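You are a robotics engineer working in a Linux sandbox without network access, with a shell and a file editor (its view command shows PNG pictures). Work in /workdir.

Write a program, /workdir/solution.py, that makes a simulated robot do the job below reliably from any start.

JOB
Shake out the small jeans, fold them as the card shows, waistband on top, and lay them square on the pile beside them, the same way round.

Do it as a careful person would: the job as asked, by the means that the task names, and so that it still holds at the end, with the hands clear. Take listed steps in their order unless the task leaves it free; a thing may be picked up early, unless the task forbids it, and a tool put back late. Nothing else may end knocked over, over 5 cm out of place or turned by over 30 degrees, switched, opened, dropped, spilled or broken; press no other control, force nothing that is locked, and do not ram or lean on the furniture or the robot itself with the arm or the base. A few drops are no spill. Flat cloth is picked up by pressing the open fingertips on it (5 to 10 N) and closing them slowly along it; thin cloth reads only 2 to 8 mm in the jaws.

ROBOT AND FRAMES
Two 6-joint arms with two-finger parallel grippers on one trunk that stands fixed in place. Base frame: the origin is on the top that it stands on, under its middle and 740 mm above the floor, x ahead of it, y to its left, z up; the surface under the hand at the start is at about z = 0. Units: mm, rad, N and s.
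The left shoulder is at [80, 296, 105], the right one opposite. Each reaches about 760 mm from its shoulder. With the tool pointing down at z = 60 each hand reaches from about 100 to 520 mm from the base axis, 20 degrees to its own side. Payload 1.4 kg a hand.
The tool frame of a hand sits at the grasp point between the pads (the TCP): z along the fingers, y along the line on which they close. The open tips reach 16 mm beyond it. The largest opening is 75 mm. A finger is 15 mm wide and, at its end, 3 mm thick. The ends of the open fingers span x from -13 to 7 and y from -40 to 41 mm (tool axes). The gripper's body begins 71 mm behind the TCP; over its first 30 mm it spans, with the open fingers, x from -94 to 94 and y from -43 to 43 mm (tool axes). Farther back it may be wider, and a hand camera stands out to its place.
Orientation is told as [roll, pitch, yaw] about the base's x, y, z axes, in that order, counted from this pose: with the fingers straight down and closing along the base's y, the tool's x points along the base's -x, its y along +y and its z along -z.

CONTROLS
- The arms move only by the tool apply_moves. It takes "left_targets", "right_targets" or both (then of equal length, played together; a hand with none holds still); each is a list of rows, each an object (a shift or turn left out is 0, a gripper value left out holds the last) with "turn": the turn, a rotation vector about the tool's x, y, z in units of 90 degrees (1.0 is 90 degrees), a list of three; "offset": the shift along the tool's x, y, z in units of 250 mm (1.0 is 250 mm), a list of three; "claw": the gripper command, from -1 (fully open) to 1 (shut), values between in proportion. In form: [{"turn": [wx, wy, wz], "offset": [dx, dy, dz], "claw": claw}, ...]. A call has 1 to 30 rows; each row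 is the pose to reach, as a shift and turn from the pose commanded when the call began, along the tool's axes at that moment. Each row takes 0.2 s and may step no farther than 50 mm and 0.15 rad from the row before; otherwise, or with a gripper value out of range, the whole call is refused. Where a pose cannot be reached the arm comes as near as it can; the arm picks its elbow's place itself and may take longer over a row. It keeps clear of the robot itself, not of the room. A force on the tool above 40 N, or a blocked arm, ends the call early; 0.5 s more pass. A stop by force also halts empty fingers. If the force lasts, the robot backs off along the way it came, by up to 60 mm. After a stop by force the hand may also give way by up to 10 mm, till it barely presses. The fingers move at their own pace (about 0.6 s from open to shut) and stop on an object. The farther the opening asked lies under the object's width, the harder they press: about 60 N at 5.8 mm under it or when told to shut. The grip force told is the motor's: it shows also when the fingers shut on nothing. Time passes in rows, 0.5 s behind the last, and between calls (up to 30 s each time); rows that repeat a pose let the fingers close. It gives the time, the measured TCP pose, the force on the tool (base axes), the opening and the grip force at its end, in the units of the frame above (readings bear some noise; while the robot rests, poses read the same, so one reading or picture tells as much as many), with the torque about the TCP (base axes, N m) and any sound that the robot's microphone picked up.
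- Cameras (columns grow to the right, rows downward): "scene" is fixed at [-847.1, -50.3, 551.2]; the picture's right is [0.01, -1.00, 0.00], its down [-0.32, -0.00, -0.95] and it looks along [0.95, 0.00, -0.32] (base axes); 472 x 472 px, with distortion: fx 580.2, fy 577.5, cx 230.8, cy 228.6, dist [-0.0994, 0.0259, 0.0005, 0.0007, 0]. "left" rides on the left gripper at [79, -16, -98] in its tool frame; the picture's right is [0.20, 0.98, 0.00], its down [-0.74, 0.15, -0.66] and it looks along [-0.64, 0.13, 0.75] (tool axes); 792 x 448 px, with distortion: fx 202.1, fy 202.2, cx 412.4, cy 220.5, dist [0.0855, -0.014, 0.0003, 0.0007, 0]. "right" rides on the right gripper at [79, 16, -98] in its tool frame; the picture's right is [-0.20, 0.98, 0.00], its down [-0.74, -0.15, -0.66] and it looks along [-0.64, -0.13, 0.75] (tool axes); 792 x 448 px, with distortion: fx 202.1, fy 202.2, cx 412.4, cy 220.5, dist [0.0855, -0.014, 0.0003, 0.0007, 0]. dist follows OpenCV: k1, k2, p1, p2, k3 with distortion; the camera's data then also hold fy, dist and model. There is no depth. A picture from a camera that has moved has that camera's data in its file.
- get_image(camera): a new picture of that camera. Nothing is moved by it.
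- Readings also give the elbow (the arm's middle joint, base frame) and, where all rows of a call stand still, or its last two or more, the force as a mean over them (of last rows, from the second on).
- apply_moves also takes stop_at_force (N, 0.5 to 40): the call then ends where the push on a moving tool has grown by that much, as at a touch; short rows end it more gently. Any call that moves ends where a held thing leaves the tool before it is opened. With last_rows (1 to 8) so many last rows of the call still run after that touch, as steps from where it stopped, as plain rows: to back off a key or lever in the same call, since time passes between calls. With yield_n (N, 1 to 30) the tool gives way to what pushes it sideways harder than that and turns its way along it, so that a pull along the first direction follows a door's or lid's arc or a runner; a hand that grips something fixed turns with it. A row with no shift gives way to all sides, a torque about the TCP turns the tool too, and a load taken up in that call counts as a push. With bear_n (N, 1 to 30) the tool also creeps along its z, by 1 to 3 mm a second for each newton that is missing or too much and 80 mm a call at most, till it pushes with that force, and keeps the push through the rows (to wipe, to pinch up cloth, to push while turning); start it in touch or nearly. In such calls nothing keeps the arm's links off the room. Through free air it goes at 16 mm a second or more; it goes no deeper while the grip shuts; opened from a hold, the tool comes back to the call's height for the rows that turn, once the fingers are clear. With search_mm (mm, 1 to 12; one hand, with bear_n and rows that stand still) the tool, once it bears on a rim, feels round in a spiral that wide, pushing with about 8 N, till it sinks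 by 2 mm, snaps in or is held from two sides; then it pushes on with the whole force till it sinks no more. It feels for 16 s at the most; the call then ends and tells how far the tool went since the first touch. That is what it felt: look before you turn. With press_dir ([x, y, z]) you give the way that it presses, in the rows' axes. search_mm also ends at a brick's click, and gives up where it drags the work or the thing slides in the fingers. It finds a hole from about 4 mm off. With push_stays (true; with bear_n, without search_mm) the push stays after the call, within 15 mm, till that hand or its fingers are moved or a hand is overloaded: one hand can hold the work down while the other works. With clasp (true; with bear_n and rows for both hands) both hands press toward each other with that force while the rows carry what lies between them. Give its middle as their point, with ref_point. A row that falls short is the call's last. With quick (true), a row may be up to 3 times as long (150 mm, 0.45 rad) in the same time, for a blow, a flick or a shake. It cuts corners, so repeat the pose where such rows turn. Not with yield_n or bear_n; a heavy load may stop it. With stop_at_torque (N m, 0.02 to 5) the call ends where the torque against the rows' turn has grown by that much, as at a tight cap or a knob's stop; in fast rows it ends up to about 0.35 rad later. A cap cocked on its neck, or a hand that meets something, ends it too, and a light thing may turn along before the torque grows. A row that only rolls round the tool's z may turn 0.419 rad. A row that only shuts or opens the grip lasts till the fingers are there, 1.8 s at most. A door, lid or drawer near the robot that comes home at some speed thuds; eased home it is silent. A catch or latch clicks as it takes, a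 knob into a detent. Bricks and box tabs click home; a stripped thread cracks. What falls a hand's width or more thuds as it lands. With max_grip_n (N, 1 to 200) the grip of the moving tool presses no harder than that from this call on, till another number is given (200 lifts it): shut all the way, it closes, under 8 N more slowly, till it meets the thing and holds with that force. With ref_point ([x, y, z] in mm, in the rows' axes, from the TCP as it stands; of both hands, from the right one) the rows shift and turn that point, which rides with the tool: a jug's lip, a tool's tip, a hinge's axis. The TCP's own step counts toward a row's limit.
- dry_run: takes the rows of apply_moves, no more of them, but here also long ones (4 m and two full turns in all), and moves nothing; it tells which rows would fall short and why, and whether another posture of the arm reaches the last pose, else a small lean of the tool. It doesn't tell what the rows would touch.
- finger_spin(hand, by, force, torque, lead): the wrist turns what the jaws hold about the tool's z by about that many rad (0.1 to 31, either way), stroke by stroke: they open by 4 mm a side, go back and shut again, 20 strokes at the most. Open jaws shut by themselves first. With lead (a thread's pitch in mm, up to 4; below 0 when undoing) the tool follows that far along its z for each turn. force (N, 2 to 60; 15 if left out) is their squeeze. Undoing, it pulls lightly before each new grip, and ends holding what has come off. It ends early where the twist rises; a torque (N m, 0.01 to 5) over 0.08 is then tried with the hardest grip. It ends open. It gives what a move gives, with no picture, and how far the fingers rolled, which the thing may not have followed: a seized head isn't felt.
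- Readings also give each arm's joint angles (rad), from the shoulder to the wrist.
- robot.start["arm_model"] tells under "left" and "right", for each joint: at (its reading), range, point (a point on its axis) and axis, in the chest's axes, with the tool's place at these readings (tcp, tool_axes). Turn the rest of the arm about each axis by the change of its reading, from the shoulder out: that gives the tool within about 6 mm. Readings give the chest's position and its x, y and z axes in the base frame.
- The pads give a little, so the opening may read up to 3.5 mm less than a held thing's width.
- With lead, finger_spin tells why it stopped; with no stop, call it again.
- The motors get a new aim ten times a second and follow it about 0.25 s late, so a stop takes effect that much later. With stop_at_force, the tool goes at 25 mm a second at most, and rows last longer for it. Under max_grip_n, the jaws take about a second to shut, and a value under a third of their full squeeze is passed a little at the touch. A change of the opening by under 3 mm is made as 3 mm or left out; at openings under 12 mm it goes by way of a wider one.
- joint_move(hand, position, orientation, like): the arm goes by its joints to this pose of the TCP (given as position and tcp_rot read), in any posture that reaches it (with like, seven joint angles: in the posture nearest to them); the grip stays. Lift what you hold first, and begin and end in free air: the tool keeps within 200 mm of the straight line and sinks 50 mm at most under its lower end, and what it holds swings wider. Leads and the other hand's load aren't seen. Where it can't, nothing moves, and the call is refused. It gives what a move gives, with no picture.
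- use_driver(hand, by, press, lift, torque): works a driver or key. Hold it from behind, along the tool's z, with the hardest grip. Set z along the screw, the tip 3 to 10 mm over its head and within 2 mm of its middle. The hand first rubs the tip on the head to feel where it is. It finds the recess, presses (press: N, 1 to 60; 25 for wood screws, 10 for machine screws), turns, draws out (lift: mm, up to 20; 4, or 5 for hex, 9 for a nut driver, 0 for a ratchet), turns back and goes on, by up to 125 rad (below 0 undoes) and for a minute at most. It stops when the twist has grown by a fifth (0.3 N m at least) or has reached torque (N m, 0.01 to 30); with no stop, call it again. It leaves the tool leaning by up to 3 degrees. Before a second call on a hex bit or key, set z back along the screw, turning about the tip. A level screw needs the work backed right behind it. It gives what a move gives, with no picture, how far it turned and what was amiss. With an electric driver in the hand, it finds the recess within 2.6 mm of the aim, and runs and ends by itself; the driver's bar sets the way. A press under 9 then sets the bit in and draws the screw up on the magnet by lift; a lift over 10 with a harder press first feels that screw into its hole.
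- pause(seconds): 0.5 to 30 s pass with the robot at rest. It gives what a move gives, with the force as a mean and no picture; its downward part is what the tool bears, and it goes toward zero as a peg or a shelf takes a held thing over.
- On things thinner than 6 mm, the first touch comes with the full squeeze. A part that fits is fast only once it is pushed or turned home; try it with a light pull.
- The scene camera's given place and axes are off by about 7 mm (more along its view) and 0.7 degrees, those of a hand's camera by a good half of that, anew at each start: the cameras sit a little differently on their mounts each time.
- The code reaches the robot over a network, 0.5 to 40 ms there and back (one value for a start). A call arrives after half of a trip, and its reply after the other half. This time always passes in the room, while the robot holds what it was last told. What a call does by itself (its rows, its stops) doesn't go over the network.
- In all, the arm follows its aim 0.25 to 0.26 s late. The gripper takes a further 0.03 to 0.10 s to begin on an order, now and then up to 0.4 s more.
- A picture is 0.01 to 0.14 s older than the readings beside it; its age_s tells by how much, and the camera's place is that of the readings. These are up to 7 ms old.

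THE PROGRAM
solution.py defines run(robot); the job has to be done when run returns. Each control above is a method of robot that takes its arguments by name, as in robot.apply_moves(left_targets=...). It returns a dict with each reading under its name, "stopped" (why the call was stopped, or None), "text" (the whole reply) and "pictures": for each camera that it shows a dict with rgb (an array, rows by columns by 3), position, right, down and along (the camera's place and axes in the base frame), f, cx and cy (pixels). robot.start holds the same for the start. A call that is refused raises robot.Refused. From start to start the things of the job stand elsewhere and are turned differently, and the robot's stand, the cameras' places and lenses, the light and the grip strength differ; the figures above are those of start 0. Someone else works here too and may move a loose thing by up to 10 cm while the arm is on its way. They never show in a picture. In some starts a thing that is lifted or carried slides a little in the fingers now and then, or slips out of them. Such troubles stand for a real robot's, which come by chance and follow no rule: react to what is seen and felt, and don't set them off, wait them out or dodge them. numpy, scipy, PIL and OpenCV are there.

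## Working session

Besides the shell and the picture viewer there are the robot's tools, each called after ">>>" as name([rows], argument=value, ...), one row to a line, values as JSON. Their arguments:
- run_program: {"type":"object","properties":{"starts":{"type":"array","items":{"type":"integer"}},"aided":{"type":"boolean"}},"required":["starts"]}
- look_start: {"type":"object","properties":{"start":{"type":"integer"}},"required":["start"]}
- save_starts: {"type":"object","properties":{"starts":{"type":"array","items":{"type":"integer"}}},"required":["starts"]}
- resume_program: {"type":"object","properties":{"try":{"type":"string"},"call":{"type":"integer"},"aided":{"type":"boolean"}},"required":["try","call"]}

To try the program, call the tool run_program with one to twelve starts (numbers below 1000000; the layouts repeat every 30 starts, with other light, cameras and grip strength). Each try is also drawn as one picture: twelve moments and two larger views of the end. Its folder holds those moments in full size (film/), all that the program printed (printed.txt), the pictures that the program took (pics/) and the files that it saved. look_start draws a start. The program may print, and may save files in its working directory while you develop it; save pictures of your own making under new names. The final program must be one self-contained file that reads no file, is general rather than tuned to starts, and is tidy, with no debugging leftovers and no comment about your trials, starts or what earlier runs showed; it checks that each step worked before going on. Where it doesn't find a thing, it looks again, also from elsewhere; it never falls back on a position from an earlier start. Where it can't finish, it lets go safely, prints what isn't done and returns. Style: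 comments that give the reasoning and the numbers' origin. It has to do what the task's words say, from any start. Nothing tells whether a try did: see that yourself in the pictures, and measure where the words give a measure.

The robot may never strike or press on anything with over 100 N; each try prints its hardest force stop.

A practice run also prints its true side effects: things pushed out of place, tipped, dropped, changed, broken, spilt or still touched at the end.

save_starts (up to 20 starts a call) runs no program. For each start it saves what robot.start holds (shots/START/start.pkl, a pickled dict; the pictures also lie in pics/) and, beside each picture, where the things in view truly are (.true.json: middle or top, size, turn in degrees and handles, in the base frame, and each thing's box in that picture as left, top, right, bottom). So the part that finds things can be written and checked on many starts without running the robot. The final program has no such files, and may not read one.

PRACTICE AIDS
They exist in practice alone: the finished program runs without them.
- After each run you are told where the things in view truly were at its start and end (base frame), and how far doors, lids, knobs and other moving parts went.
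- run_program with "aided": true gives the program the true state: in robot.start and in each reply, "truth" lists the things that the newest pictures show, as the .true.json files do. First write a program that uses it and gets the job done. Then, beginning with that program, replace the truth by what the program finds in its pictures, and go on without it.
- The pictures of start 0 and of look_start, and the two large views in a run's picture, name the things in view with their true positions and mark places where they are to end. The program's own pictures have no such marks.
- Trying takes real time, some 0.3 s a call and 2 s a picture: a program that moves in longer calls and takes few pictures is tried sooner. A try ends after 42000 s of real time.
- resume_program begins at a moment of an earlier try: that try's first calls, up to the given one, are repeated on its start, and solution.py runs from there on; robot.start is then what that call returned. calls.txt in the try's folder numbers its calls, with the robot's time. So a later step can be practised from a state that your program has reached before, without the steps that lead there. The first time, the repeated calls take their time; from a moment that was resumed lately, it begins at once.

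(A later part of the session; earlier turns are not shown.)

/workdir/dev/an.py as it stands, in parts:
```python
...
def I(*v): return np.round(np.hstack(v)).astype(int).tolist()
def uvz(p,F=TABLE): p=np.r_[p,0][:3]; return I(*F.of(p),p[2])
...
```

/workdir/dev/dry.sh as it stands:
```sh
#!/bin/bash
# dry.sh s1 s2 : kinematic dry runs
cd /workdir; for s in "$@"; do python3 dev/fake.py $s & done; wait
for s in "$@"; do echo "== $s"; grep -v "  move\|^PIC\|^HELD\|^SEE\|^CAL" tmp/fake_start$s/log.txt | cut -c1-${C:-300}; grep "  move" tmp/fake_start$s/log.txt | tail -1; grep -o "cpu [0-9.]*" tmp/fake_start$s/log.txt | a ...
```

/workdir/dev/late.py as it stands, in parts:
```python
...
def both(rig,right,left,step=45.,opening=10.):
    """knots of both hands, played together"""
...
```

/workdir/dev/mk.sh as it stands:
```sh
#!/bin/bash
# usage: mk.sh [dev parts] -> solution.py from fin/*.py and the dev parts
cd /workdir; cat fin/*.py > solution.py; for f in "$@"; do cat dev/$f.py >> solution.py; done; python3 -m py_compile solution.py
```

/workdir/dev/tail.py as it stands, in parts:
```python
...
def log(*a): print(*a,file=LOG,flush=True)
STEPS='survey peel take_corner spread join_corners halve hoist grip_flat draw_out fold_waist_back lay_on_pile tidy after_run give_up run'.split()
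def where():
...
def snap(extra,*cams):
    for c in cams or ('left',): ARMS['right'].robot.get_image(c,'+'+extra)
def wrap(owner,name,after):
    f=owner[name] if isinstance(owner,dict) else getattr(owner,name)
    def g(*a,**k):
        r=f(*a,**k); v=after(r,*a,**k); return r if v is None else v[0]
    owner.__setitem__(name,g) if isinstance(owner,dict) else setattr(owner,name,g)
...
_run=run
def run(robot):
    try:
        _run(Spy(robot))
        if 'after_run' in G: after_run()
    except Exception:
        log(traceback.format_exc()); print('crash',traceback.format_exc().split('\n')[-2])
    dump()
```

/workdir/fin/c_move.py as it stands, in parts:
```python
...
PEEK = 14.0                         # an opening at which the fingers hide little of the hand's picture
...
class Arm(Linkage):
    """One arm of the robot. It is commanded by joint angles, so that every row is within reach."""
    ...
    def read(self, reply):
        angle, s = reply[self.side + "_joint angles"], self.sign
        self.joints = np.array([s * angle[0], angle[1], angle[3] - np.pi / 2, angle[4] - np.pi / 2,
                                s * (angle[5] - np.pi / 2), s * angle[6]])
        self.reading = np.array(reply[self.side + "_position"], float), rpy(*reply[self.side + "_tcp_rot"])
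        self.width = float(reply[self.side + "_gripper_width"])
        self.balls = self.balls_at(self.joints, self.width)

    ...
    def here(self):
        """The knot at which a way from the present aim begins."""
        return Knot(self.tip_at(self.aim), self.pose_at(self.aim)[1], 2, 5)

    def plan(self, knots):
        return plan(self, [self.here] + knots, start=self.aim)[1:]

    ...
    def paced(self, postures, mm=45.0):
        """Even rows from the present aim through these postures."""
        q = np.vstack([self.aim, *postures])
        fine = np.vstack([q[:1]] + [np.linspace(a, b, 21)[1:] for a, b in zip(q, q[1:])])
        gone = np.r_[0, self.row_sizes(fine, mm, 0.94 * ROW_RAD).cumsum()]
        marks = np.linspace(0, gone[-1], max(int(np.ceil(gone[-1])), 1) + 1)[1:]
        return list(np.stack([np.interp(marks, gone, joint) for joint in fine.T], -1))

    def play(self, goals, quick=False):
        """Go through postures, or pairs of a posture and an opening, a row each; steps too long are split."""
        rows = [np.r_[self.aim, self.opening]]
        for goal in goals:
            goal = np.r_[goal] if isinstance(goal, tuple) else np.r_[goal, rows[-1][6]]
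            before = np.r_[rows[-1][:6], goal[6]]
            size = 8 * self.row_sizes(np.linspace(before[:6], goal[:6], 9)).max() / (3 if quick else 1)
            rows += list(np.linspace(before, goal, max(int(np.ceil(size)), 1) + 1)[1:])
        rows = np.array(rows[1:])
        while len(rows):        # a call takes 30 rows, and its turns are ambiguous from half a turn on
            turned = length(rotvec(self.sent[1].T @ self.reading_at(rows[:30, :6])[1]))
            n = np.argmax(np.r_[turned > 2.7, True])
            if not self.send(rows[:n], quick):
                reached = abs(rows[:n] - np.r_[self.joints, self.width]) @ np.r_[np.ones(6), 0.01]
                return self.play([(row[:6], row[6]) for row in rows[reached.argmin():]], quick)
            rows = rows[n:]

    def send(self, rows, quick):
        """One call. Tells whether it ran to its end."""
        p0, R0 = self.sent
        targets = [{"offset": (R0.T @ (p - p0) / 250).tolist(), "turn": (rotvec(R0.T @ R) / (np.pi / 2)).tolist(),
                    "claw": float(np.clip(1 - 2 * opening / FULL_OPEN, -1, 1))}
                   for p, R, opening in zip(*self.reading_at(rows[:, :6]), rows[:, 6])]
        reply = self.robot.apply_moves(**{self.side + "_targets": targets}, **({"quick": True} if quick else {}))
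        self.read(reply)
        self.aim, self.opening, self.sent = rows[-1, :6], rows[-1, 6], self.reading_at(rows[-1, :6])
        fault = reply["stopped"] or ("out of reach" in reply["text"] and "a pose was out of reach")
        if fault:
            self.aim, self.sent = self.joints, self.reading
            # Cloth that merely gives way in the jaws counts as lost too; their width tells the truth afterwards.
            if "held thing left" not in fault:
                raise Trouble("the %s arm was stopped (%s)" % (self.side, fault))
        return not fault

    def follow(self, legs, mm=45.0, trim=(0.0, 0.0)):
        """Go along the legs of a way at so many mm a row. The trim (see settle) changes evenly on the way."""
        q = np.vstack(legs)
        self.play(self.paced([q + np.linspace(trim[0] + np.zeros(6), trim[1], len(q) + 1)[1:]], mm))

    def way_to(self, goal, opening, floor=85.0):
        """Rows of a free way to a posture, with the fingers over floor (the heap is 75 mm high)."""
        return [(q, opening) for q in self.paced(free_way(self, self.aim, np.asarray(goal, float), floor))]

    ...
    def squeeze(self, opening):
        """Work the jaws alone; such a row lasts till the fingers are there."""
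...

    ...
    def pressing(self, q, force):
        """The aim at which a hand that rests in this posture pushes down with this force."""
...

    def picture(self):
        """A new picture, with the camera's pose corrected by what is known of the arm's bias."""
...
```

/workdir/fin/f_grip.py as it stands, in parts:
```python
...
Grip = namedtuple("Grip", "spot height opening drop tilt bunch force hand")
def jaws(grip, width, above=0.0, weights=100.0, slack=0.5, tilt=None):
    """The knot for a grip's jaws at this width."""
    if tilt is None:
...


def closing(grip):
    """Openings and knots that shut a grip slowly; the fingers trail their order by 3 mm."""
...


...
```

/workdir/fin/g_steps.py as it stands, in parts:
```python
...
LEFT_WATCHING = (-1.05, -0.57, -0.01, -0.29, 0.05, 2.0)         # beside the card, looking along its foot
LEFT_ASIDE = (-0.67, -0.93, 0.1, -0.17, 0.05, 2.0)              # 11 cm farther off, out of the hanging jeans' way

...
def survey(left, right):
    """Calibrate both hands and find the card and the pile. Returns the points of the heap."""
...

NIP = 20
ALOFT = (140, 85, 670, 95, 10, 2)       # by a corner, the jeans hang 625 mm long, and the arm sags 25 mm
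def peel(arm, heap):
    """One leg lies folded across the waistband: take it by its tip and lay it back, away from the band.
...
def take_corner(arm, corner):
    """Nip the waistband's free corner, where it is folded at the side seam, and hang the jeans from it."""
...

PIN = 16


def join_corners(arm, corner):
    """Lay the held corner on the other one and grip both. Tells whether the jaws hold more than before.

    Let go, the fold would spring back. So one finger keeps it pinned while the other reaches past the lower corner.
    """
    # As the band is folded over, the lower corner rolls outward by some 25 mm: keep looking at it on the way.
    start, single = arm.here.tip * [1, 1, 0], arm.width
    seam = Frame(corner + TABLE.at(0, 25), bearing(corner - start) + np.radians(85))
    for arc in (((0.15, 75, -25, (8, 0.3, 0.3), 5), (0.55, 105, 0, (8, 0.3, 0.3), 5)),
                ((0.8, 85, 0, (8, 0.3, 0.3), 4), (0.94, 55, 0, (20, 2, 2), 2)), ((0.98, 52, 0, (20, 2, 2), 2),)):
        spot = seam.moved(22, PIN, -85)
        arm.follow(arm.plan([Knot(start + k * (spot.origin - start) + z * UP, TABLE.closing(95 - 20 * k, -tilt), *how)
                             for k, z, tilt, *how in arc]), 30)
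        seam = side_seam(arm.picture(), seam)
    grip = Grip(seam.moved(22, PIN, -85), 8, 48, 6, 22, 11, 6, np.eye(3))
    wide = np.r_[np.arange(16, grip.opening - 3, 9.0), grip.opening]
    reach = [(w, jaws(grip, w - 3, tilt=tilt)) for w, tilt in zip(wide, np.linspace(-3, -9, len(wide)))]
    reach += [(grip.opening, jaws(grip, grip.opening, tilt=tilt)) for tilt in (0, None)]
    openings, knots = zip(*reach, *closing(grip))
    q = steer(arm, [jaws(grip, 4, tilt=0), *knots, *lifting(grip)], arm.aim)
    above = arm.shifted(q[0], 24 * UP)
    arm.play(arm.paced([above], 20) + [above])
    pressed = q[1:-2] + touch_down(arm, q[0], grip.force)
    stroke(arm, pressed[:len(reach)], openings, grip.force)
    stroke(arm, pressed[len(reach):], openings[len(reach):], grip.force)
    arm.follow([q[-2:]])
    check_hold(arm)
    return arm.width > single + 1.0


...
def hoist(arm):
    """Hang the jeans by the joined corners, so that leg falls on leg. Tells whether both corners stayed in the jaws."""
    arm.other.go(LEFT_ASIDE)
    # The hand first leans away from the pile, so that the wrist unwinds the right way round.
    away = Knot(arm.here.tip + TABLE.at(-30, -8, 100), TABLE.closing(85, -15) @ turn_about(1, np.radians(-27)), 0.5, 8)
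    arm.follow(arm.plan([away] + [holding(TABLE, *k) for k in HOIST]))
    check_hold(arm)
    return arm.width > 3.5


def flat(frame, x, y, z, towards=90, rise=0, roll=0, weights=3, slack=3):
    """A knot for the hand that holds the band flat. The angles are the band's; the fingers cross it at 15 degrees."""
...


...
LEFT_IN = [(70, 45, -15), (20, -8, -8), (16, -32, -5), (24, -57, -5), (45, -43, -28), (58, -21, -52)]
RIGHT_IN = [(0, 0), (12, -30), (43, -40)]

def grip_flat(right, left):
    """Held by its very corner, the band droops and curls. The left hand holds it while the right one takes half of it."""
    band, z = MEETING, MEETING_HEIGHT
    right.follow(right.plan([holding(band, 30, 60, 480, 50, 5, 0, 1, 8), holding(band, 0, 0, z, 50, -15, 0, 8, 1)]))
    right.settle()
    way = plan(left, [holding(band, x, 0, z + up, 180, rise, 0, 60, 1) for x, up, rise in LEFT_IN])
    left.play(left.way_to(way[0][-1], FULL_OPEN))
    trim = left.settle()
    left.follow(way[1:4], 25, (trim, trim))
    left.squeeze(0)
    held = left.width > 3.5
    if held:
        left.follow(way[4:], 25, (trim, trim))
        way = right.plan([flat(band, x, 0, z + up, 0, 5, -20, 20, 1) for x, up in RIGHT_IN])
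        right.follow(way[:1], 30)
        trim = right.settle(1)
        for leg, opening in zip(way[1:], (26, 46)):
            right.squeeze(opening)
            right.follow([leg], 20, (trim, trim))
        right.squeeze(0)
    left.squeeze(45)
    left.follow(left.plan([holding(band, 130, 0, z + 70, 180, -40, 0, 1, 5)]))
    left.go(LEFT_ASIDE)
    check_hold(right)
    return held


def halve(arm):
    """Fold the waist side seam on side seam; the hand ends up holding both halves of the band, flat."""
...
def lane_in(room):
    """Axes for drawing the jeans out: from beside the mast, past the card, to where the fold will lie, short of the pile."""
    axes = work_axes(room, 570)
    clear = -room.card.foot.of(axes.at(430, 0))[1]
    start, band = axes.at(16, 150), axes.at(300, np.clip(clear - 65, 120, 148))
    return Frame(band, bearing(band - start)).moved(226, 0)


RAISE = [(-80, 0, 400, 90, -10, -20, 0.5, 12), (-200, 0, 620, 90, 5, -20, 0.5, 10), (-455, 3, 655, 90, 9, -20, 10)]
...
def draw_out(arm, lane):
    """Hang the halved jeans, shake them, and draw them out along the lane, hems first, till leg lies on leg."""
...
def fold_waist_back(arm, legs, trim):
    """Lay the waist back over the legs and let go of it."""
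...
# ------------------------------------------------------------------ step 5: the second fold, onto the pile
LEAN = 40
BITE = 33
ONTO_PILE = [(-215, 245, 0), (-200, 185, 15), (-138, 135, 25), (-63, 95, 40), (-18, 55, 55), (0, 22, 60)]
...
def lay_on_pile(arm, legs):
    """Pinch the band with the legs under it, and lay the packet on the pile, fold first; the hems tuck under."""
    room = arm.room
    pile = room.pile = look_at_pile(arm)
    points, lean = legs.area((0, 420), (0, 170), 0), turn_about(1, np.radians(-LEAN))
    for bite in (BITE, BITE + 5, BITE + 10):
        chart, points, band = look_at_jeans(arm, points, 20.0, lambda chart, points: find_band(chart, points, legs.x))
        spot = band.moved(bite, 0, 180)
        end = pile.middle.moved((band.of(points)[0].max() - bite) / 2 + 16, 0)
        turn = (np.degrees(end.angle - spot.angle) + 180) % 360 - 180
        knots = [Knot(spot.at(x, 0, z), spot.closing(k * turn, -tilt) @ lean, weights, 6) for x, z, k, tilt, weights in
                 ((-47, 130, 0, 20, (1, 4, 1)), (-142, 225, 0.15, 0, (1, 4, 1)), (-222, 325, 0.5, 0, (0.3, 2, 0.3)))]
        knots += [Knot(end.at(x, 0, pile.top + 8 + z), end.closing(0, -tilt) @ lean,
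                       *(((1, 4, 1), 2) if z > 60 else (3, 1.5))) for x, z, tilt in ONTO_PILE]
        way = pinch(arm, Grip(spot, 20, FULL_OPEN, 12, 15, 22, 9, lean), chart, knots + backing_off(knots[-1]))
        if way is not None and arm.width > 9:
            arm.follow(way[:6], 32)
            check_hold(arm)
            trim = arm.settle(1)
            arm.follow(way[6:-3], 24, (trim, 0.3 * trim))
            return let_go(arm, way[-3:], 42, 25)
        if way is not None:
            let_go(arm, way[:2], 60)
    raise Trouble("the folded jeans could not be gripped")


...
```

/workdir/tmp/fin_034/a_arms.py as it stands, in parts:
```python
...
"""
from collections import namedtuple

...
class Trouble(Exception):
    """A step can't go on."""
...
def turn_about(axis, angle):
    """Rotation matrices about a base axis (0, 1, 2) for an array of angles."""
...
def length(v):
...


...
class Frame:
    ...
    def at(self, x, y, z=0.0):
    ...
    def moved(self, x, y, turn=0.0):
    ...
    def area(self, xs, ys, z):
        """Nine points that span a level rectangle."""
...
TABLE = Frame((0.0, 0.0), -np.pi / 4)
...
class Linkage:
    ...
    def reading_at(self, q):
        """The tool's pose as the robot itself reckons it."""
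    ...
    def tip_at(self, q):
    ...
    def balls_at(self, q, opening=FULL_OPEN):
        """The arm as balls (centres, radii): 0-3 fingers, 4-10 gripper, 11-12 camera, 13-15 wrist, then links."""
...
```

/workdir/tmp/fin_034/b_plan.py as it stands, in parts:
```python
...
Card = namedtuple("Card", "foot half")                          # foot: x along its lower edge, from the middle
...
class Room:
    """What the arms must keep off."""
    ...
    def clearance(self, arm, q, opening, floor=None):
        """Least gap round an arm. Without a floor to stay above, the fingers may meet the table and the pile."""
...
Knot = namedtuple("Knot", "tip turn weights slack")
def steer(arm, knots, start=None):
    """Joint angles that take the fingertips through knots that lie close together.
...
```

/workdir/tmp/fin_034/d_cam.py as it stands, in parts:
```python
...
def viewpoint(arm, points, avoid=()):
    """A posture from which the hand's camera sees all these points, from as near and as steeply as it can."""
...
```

View /workdir/runs/035_start282/film.png

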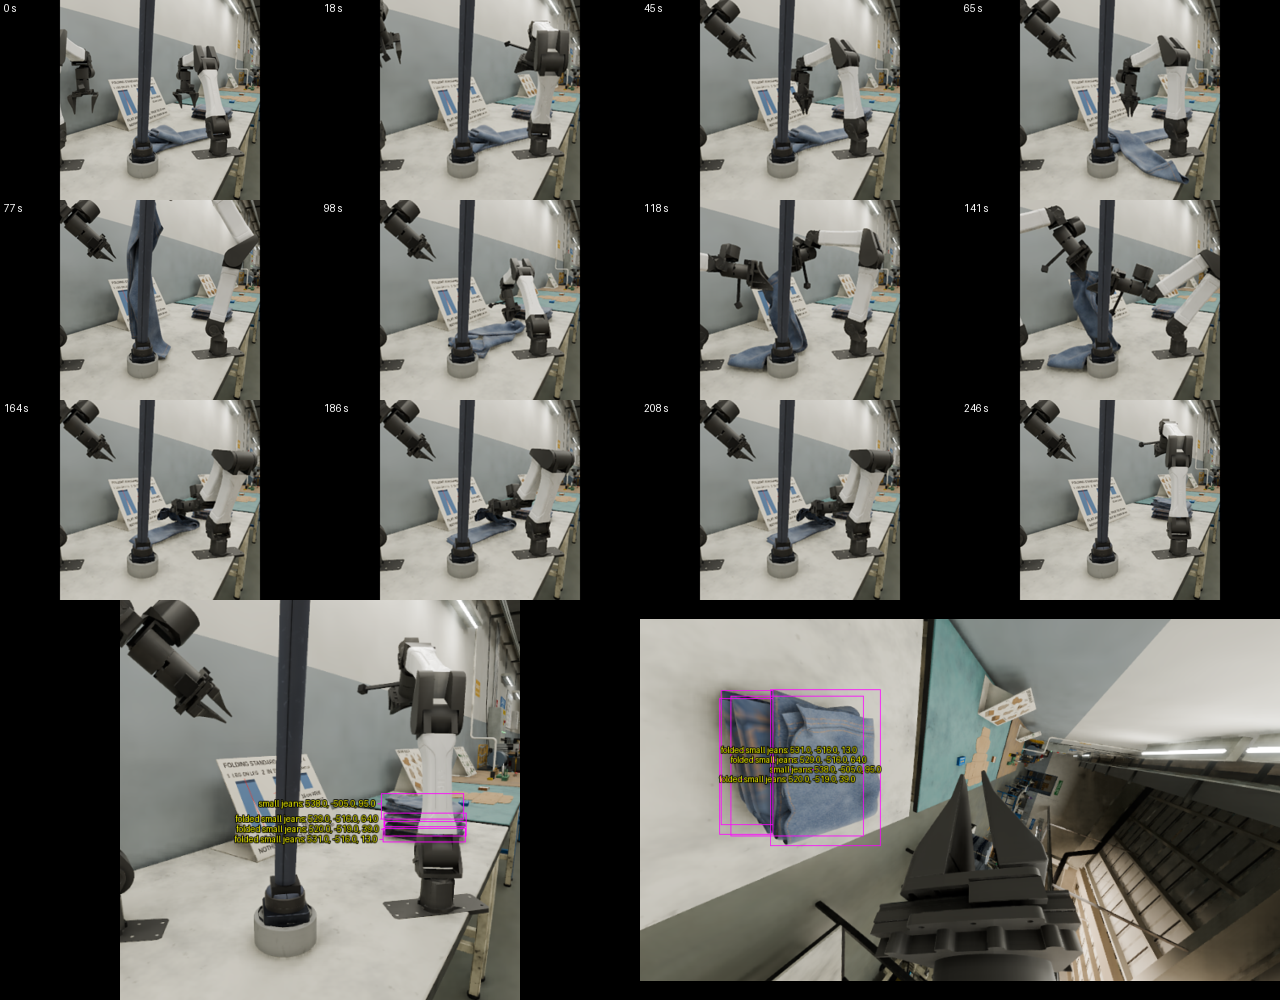

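```bash
cd /workdir; python3 - <<'E'
import re
p='fin/g_steps.py'; s=open(p).read()
def rep(a,b):
    global s
    assert a in s,a
    s=s.replace(a,b)
rep("LEFT_ASIDE = (-0.67, -0.93, 0.1, -0.17, 0.05, 2.0)              # 11 cm","LEFT_ASIDE = (-0.58, -0.66, 0.14, -0.34, -0.35, 1.95)           # 9 cm")
rep('''    """Lay the held corner on the other one and grip both. Tells whether the jaws hold more than before.
''','''    """Lay the held corner on the other one and grip both. Tells whether the jaws hold both.
''')
rep("    start, single = arm.here.tip * [1, 1, 0], arm.width\n","    start = arm.here.tip * [1, 1, 0]\n")
rep("    return arm.width > single + 1.0","    return arm.width > BOTH_HALVES")
rep("    return arm.width > 3.5","    return arm.width > BOTH_HALVES")
rep("held = left.width > 3.5","held = left.width > BOTH_HALVES")
rep("PIN = 16\n","PIN = 19\nBOTH_HALVES = 3.5       # half of the band, two layers, reads 3 mm in the jaws; both halves read 4 or more\n")
rep("NIP = 20","NIP = 22")
rep("RIGHT_IN = [(0, 0), (12, -30), (43, -40)]","RIGHT_IN = [(0, 0, 5, -25), (12, -30, 10, -35), (43, -40, 10, -35), (43, -40, 0, -30)]")
rep('''        way = right.plan([flat(band, x, 0, z + up, 0, 5, -20, 20, 1) for x, up in RIGHT_IN])
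''','''        way = right.plan([flat(band, x, 0, z + up, towards, 5, roll, 20, 1) for x, up, towards, roll in RIGHT_IN])
''')
rep('''        for leg, opening in zip(way[1:], (26, 46)):
            right.squeeze(opening)
            right.follow([leg], 20, (trim, trim))
''','''        for legs, opening in ((way[1:2], 26), (way[2:], 46)):
            right.squeeze(opening)
            right.follow(legs, 20, (trim, trim))
''')
rep("    start, band = axes.at(16, 150), axes.at(300, np.clip(clear - 65, 120, 148))\n","    middle = np.clip(clear - 95, 102, 140)\n    start, band = axes.at(16, min(middle + 30, 150)), axes.at(300, middle)\n")
s=re.sub(r"RAISE = .*?\n\n\n",'''RAISE = [(-80, 0, 400, 90, -10, -25, 0.5, 12), (-230, 0, 620, 90, 5, -45, 0.5, 10), (-500, 0, 650, 85, 9, -45, 10)]
DRAG = [(-495, 0, 590, 85, 5, -45), (-350, 0, 555, 85, 3, -45), (-295, 0, 520, 85, 0, -40), (-200, 0, 450, 90, 0, -30),
        (-80, 0, 355, 90, 0, -20), (0, 0, 260, 90, 0, -15), (25, 0, 195, 90, 0, -15)]
FOLD_BACK = [(480, 92, 145, 90, 0, -20), (415, 98, 150, 90, -5, -35), (340, 108, 135, 90, -12, -55), (280, 120, 100, 90, -18, -78),
             (256, 116, 70, 90, -22, -90, 3, 1.5), (244, 100, 46, 90, -28, -90, 3, 1.5), (240, 80, 28, 90, -32, -90, 3, 1.5)]


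''',s,flags=re.S,count=1)
s=s[:s.index("def run(robot)")]+'''PATS = [(-80, 55), (-80, 0), (-80, -55), (98, -50), (98, 48)]


def smooth_down(arm):
    """Pat down the fold, which stands open in a loop, and the band's ends, which the pinch has lifted."""
    pile = arm.room.pile
    turn = pile.middle.closing(0) @ turn_about(1, np.radians(-35))
    way = plan(arm, [Knot(pile.middle.at(x, y, pile.top + z), turn, 0.5, 1) for x, y in PATS for z in (85, 30, 85)])
    arm.play(arm.way_to(way[0][-1], 25, pile.top + 70))
    for over, down, up in zip(way[::3], way[1::3], way[2::3]):
        arm.play(arm.paced([over]) + [over[-1], (over[-1] + down[-1]) / 2, down[-1]] + [arm.pressing(down[-1], 6)] * 3
                 + [down[-1], up[-1]])


def run(robot):
    room = Room()
    left, right = Arm(robot, room, "left"), Arm(robot, room, "right")
    left.other, right.other = right, left
    take_corner(right, peel(right, survey(left, right)))
    halve(right)
    legs, trim = draw_out(right, lane_in(room))
    fold_waist_back(right, legs, trim)
    lay_on_pile(right, legs)
'''
open(p,'w').write(s)
E
sed -i "s/ tidy after_run/ smooth_down after_run/" dev/tail.py
cat > dev/x9.py <<'E'


wrap(Arm,'squeeze',lambda r,a,w:(log('SQ',a.side,w,a.width),snap('sq','left','right') if w in (26,45) else None)[3:] or None)
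wrap(G,'shake',lambda r,a:snap('hang','right'))
az=(72,92)[N%2]; roll=(-45,-58)[N//2%2]; log('PAR az',az,'roll',roll)
RAISE[-1]=(-500,0,650,az,9,roll,10); DRAG[:3]=[(-495,0,590,az,5,roll),(-350,0,555,az,3,roll),(-295,0,520,(az+90)/2,0,-40)]
def look_end():
    a=ARMS['right']; p=a.room.pile; v=viewpoint(a,p.middle.area((-150,150),(-125,125),100)); a.play(a.way_to(v,PEEK,150.)); a.picture(); log('END',REC[-1]['truth'])
def after_run():
    look_end(); wrap(Arm,'play',lambda r,*a:snap('up')); smooth_down(ARMS['right']); look_end()
E
dev/mk.sh tail x9; C=180 dev/dry.sh 153 200 2>&1 | grep -v "plan peel\|plan take\|plan join\|plan spread\|^SQ\|^END" | tail -60
```

```text
== 153
PAR az 92 roll -45
  plan hoist gap [53] tip [0, 0, 0, 0, 0] turn ['3/2/3', '9/10/12', '8/12/11', '1/1/1', '5/10/11']
  plan grip_flat gap [112] tip [0, 0, 0] turn ['2/4/3', '6/7/9', '2/10/10']
  plan grip_flat gap [21] tip [0, 0, 0, 0, 0, 0] turn ['1/1/2', '1/0/1', '1/0/1', '3/0/3', '0/1/1', '2/1/2']
  plan grip_flat gap [65] tip [0, 0, 0, 0, 0] turn ['5/8/8', '4/3/5', '3/0/3', '3/1/3', '1/1/2']
  plan grip_flat gap [17] tip [0, 0] turn ['1/1/1', '4/21/21']
  plan draw_out gap [101] tip [0, 0] turn ['4/2/4', '5/2/5']
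  plan draw_out gap [14] tip [0, 0, 0, 0, 0, 0, 0, 0] turn ['3/2/2', '3/2/4', '4/2/4', '3/1/3', '2/2/2', '4/2/4', '7/2/7', '9/2/9']
  plan fold_waist_back gap [12] tip [0, 0, 0, 0, 0, 0, 0, 0] turn ['1/1/1', '17/10/17', '8/3/8', '0/1/1', '2/1/1', '4/4/3', '3/3/3', '4/4/4']
  plan fold_waist_back gap [19] tip [0, 0, 0, 0] turn ['1/3/3', '4/7/6', '15/16/14', '16/16/14']
  plan lay_on_pile.pinch gap [8] tip [0, 0, 0, 0, 0, 0, 0, 0, 0, 0, 0, 0, 0, 0, 0, 0, 0] turn ['2/1/2', '1/2/1', '1/1/1', '1/1/1', '0/2/2', '3/3/3', '0/6/6', '9/1/9', '9/3/10', '1/
  plan smooth_down gap [44] tip [0, 0, 0, 0, 0, 0, 0, 0, 0, 0, 0, 0, 0, 0, 0] turn ['2/0/2', '10/2/10', '4/1/4', '2/1/1', '6/2/6', '1/1/1', '5/2/4', '3/3/4', '3/4/4', '7/7/10', '3/
  move after_run r 9 t 167.8 cpu 0.2 wall 24 tip [671, 80, 410] err [0, 0, 0] F [1, -1, 0] w 14.0 
cpu 22.8
== 200
PAR az 72 roll -58
  plan hoist gap [73] tip [0, 0, 0, 0, 0] turn ['3/2/3', '9/10/13', '8/12/11', '1/1/1', '5/10/11']
  plan grip_flat gap [112] tip [0, 0, 0] turn ['2/4/3', '6/7/9', '2/10/10']
  plan grip_flat gap [59] tip [0, 0, 0, 0, 0, 0] turn ['1/1/2', '1/0/1', '1/0/1', '3/1/3', '0/1/1', '2/1/2']
  plan grip_flat gap [65] tip [0, 0, 0, 0, 0] turn ['5/8/8', '4/3/5', '3/0/3', '3/1/3', '1/1/2']
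  plan grip_flat gap [17] tip [0, 0] turn ['1/1/1', '4/21/21']
  plan draw_out gap [72] tip [0, 0] turn ['5/3/5', '8/2/8']
  plan draw_out gap [31] tip [0, 0, 0, 0, 0, 0, 0, 0] turn ['3/1/3', '4/2/5', '7/4/6', '3/3/1', '1/4/4', '3/3/4', '6/2/6', '8/1/9']
  plan fold_waist_back gap [33] tip [0, 0, 0, 0, 0, 0, 0, 0] turn ['2/2/1', '14/3/14', '6/3/7', '0/0/0', '2/1/1', '4/3/2', '3/2/3', '4/3/4']
  plan fold_waist_back gap [19] tip [0, 0, 0, 0] turn ['1/3/4', '2/5/5', '12/11/10', '13/11/9']
  plan lay_on_pile.pinch gap [20] tip [0, 0, 0, 0, 0, 0, 0, 0, 0, 0, 0, 0, 0, 0, 0, 0, 0] turn ['4/0/4', '0/1/0', '0/0/0', '1/0/1', '1/2/2', '3/3/3', '1/6/6', '10/2/10', '14/3/14',
  plan smooth_down gap [31] tip [0, 0, 0, 0, 0, 0, 0, 0, 0, 0, 0, 0, 0, 0, 0] turn ['2/0/2', '9/2/9', '3/1/3', '3/1/3', '4/1/5', '1/0/1', '7/2/7', '1/2/2', '6/3/6', '13/8/16', '8/6
  move after_run r 10 t 170.3 cpu 0.2 wall 23 tip [691, 45, 421] err [0, 0, 0] F [0, 0, 0] w 14.0 
cpu 22.8
```

```bash
cd /workdir; grep -B7 "out of reach" runs/033_start200/log.txt | cut -c1-330 | head -12; cat dev/fakesee.py | head -30; cat > tmp/t.py <<'E'
exec(open('/workdir/dev/an.py').read())
class A(Linkage): pass
R=A('right'); L=A('left'); L.balls=L.balls_at(np.array(LEFT_WATCHING),14.); R.other=L; R.room=Room(); R.room.card=Card(TABLE.moved(300,190),230.)
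for v in (133,110,95,80):
  for LEAN in (40,32,25):
    lean=turn_about(1,np.radians(-LEAN)); spot=TABLE.moved(297,v,-10).moved(33,0,180); g=Grip(spot,20,75.,12,15,22,9,lean)
    o,k=zip(*closing(g)); q=steer(R,[jaws(g,75.),*k]); P=np.array([Arm.pressing(R,x,9) for x in q])
    def bx(q): b,r=R.balls_at(q,12.); d=(length(np.maximum(abs(b[...,:13,:]-R.base)-[36,100,70],0))-r[:13]); return I(d.min(),d.min(0).argmin())
    print(v,LEAN,'gap',I(R.room.clearance(R,q,12.).min()),'box',bx(q),'pressed',bx(P),'q',q[0].round(2),P[0].round(2),uvz(R.balls_at(P[0])[0][11]))
E
python3 tmp/t.py
```

```text
PIC 48 lay_on_pile.look_at_jeans right tip [225, 143, 212] w 13.9 [[78, 78, 11], [165, 202, 12], [272, 57, 31], [289, 62, 13], [315, 153, 24]] top 63.0
SEE find_band F[295, 94]@347
  plan lay_on_pile.pinch gap [13] tip [0, 0, 0, 0, 0, 0, 0, 0, 0, 0, 0, 0, 0, 0, 0, 0, 0] turn ['4/1/4', '1/1/1', '1/1/1', '1/0/1', '1/2/2', '3/3/3', '0/6/6', '10/1/10', '14/3/14', '5/2/4', '2/1/2', '7/1/7', '11/4/12', '13/4/13', '15/3/15', '19/6/20', '24/10/23']
  move lay_on_pile.pinch r 10 t 167.0 cpu 2.0 wall 1175 tip [291, 96, 99] err [0, 1, 0] F [1, 0, 1] w 13.9 
PIC 49 lay_on_pile.pinch right tip [291, 96, 99] w 13.9 [[78, 78, 11], [165, 202, 12], [272, 57, 31], [289, 62, 13], [315, 153, 24]] top 63.0
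SEE changed 0.00793
  move lay_on_pile.pinch r 3 t 168.2 cpu 0.1 wall 1176 tip [291, 96, 38] err [0, 1, 2] F [0, 0, 1] w 75.0 
  move lay_on_pile.touch_down r 4 t 169.7 cpu 0.0 wall 1187 tip [289, 93, 14] err [1, 33, 27] F [0, -2, 9] w 74.7  right hand out of reach, approached as far as the arm can: row 4 (row 4: the arm would meet the robot's body; short by 4.0 mm and 0.017 rad)
--
    self.send(rows[:n], quick)
    ~~~~~~~~~^^^^^^^^^^^^^^^^^
  File "solution.py", line 1296, in send
def _T(arm,name): return [t for t in arm.robot.start['truth'] if t['name']==name][-1]
def calibrate(arm,pics,known=()): return pics
def find_card(pics): c=_T(ARMS['right'],'jeans folding card'); return Card(Frame(c['centre'],np.radians(c['yaw'])).moved(0,-96.5),230.)
def _heap():
    t=_T(ARMS['right'],'small jeans'); a0,b0=np.array([241.,-387]),np.array([279.,-27]); a,b=np.array(t['own_corners'][0][:2]),np.array(t['neck'][:2])
    return Frame(b,bearing(b-a)).at(*Frame(b0,bearing(b0-a0)).of(np.load('/workdir/tmp/heap0.npy')))
def cloth_in(room,pics): return [np.array([_T(ARMS['right'],'folded small jeans')['centre']]),_heap()]
def patches(room,denim):
    if 'legs' in STATE: return [STATE['legs'].at(*np.meshgrid(np.arange(0,420,2),np.arange(0,175,2))).reshape(-1,3)]
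    return [_heap()]
def pile_top(*a): return 69.
def find_pile(room,pic,near,top): return Pile(Frame(_T(ARMS['right'],'folded small jeans')['centre'],np.pi/4),236,184,69)
def changed(*a): return 0.
def find_corner(points,guess,*a): return guess
def free_corner(*a): return work_axes(a[0]).at(508,46)
def find_legs(room,pic,lane): STATE['legs']=lane.moved(-415,-90,-5); return STATE['legs'],140.
def find_band(*a): return STATE['legs'].moved(192,78)
def fake_width(): return 14 if 'legs' in STATE else 7 if 'join' in where() or 'flat' in where() or 'hoist' in where() else 3
def side_seam(pic,guess): return Frame(guess.origin,TABLE.angle+np.radians(155))
133 40 gap [22] box [56, 11] pressed [26, 11] q [ 0.8 -0.2  1.  -1.4  0.2  0. ] [ 0.8 -0.2  1.  -1.3  0.2  0.1] [244, -40, 39]
133 32 gap [39] box [61, 11] pressed [36, 11] q [ 0.8 -0.1  0.8 -1.2  0.2  0.1] [ 0.8 -0.1  0.9 -1.2  0.2  0.1] [242, -25, 60]
133 25 gap [39] box [69, 11] pressed [49, 11] q [ 0.8 -0.   0.7 -1.1  0.2  0.1] [ 0.8  0.   0.7 -1.   0.2  0.1] [241, -10, 77]
110 40 gap [22] box [37, 11] pressed [10, 11] q [ 0.8 -0.3  1.1 -1.4  0.2  0. ] [ 0.8 -0.3  1.1 -1.3  0.2  0.1] [245, -63, 40]
110 32 gap [31] box [41, 11] pressed [19, 11] q [ 0.8 -0.2  0.9 -1.2  0.2  0.1] [ 0.8 -0.2  0.9 -1.1  0.2  0.1] [242, -48, 61]
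110 25 gap [37] box [49, 11] pressed [30, 11] q [ 0.8 -0.1  0.8 -1.1  0.2  0.1] [ 0.8 -0.1  0.8 -1.   0.2  0.1] [241, -33, 78]
95 40 gap [17] box [26, 11] pressed [0, 11] q [ 0.8 -0.4  1.1 -1.4  0.2  0. ] [ 0.8 -0.4  1.1 -1.3  0.2  0.1] [245, -78, 40]
95 32 gap [21] box [30, 11] pressed [9, 11] q [ 0.8 -0.3  1.  -1.2  0.2  0.1] [ 0.8 -0.3  1.  -1.1  0.2  0.1] [242, -63, 62]
95 25 gap [25] box [36, 11] pressed [19, 11] q [ 0.8 -0.2  0.8 -1.1  0.2  0.1] [ 0.8 -0.1  0.9 -1.   0.2  0.1] [241, -48, 78]
80 40 gap [7] box [16, 11] pressed [-10, 11] q [ 0.8 -0.5  1.1 -1.3  0.2  0. ] [ 0.8 -0.5  1.2 -1.2  0.2  0. ] [245, -92, 41]
80 32 gap [10] box [19, 11] pressed [-1, 11] q [ 0.8 -0.4  1.  -1.2  0.2  0.1] [ 0.8 -0.3  1.  -1.1  0.2  0.1] [243, -78, 62]
80 25 gap [15] box [26, 11] pressed [10, 11] q [ 0.8 -0.2  0.9 -1.1  0.2  0.1] [ 0.8 -0.2  0.9 -1.   0.2  0.1] [241, -63, 79]
```

```bash
cd /workdir; python3 - <<'E'
import re
def edit(p,*pairs):
    s=open(p).read()
    for a,b in pairs:
        assert a in s,a
        s=s.replace(a,b)
    open(p,'w').write(s)
s=open('fin/c_move.py').read()
a=s.index("            if not self.send(rows[:n], quick):"); b=s.index("        p0, R0 = self.sent")
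s=s[:a]+'''            done = self.send(rows[:n], quick)
            rows = rows[done:]
            if done < n:
                return self.play([(row[:6], row[6]) for row in rows], quick)

    def send(self, rows, quick):
        """One call. Returns how many of its rows were done."""
'''+s[b:]
a=s.index("        self.aim, self.opening, self.sent = rows[-1, :6]"); b=s.index("    def follow(")
s=s[:a]+'''        # A row that the robot cuts short ends the call; the rest can follow if the hand is still near its way.
        early = re.search(r"row (\\d+)", reply["stopped"] or reply["text"].partition("out of reach")[2])
        done = int(early[1]) if early else len(rows)
        self.aim, self.opening = rows[done - 1, :6], rows[done - 1, 6]
        self.sent = self.reading_at(self.aim)
        fault = reply["stopped"] or (early and length(self.tip - self.tip_at(self.aim)) > 70 and "out of reach")
        if not fault:
            return done
        self.aim, self.sent = self.joints, self.reading
        if "held thing left" in fault:      # also said of cloth that merely gives way; the jaws' width will tell
            return done - 1
        raise Trouble("the %s arm was stopped (%s)" % (self.side, fault))

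'''+s[b:]
open('fin/c_move.py','w').write(s)
edit('fin/a_arms.py',("from collections import namedtuple","import re\nfrom collections import namedtuple"))
edit('fin/g_steps.py',("LEAN = 40\n",""),
("    points, lean = legs.area((0, 420), (0, 170), 0), turn_about(1, np.radians(-LEAN))\n","    points = legs.area((0, 420), (0, 170), 0)\n"),
("        end = pile.middle.moved((band","""        # The hand must lean to reach the pile, but within 30 cm of the arm's base its camera would then meet that.
        lean = turn_about(1, -np.radians(np.interp(length(spot.origin - arm.base), (260, 300), (20, 40))))
        end = pile.middle.moved((band"""))
E
dev/mk.sh tail x9; C=260 dev/dry.sh 153 200 2>&1 | grep  "lay_on\|move\|Error\|Trouble"
```

```text
  plan lay_on_pile.pinch gap [21] tip [0, 0, 0, 0, 0, 0, 0, 0, 0, 0, 0, 0, 0, 0, 0, 0, 0] turn ['4/0/4', '0/0/0', '0/0/0', '0/0/1', '1/1/1', '3/3/4', '3/5/6', '20/1/20', '26/3/26', '16/2/16', '15/1/15', '23/3/23', '28/10/30', '30/10/32', '34/8/35', '41/10/43',
  move after_run r 9 t 167.8 cpu 0.2 wall 36 tip [671, 80, 410] err [0, 0, 0] F [1, -1, 0] w 14.0 
  plan lay_on_pile.pinch gap [18] tip [0, 0, 0, 0, 0, 0, 0, 0, 0, 0, 0, 0, 0, 0, 0, 0, 0] turn ['4/0/4', '0/0/0', '0/0/0', '1/0/1', '1/1/1', '3/3/4', '3/5/6', '19/1/19', '29/3/29', '21/2/21', '19/1/19', '25/2/25', '29/7/30', '31/7/31', '33/8/34', '40/12/41', '
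  move after_run r 10 t 169.5 cpu 0.2 wall 36 tip [691, 45, 421] err [0, 0, 0] F [0, 0, 0] w 14.0 
```

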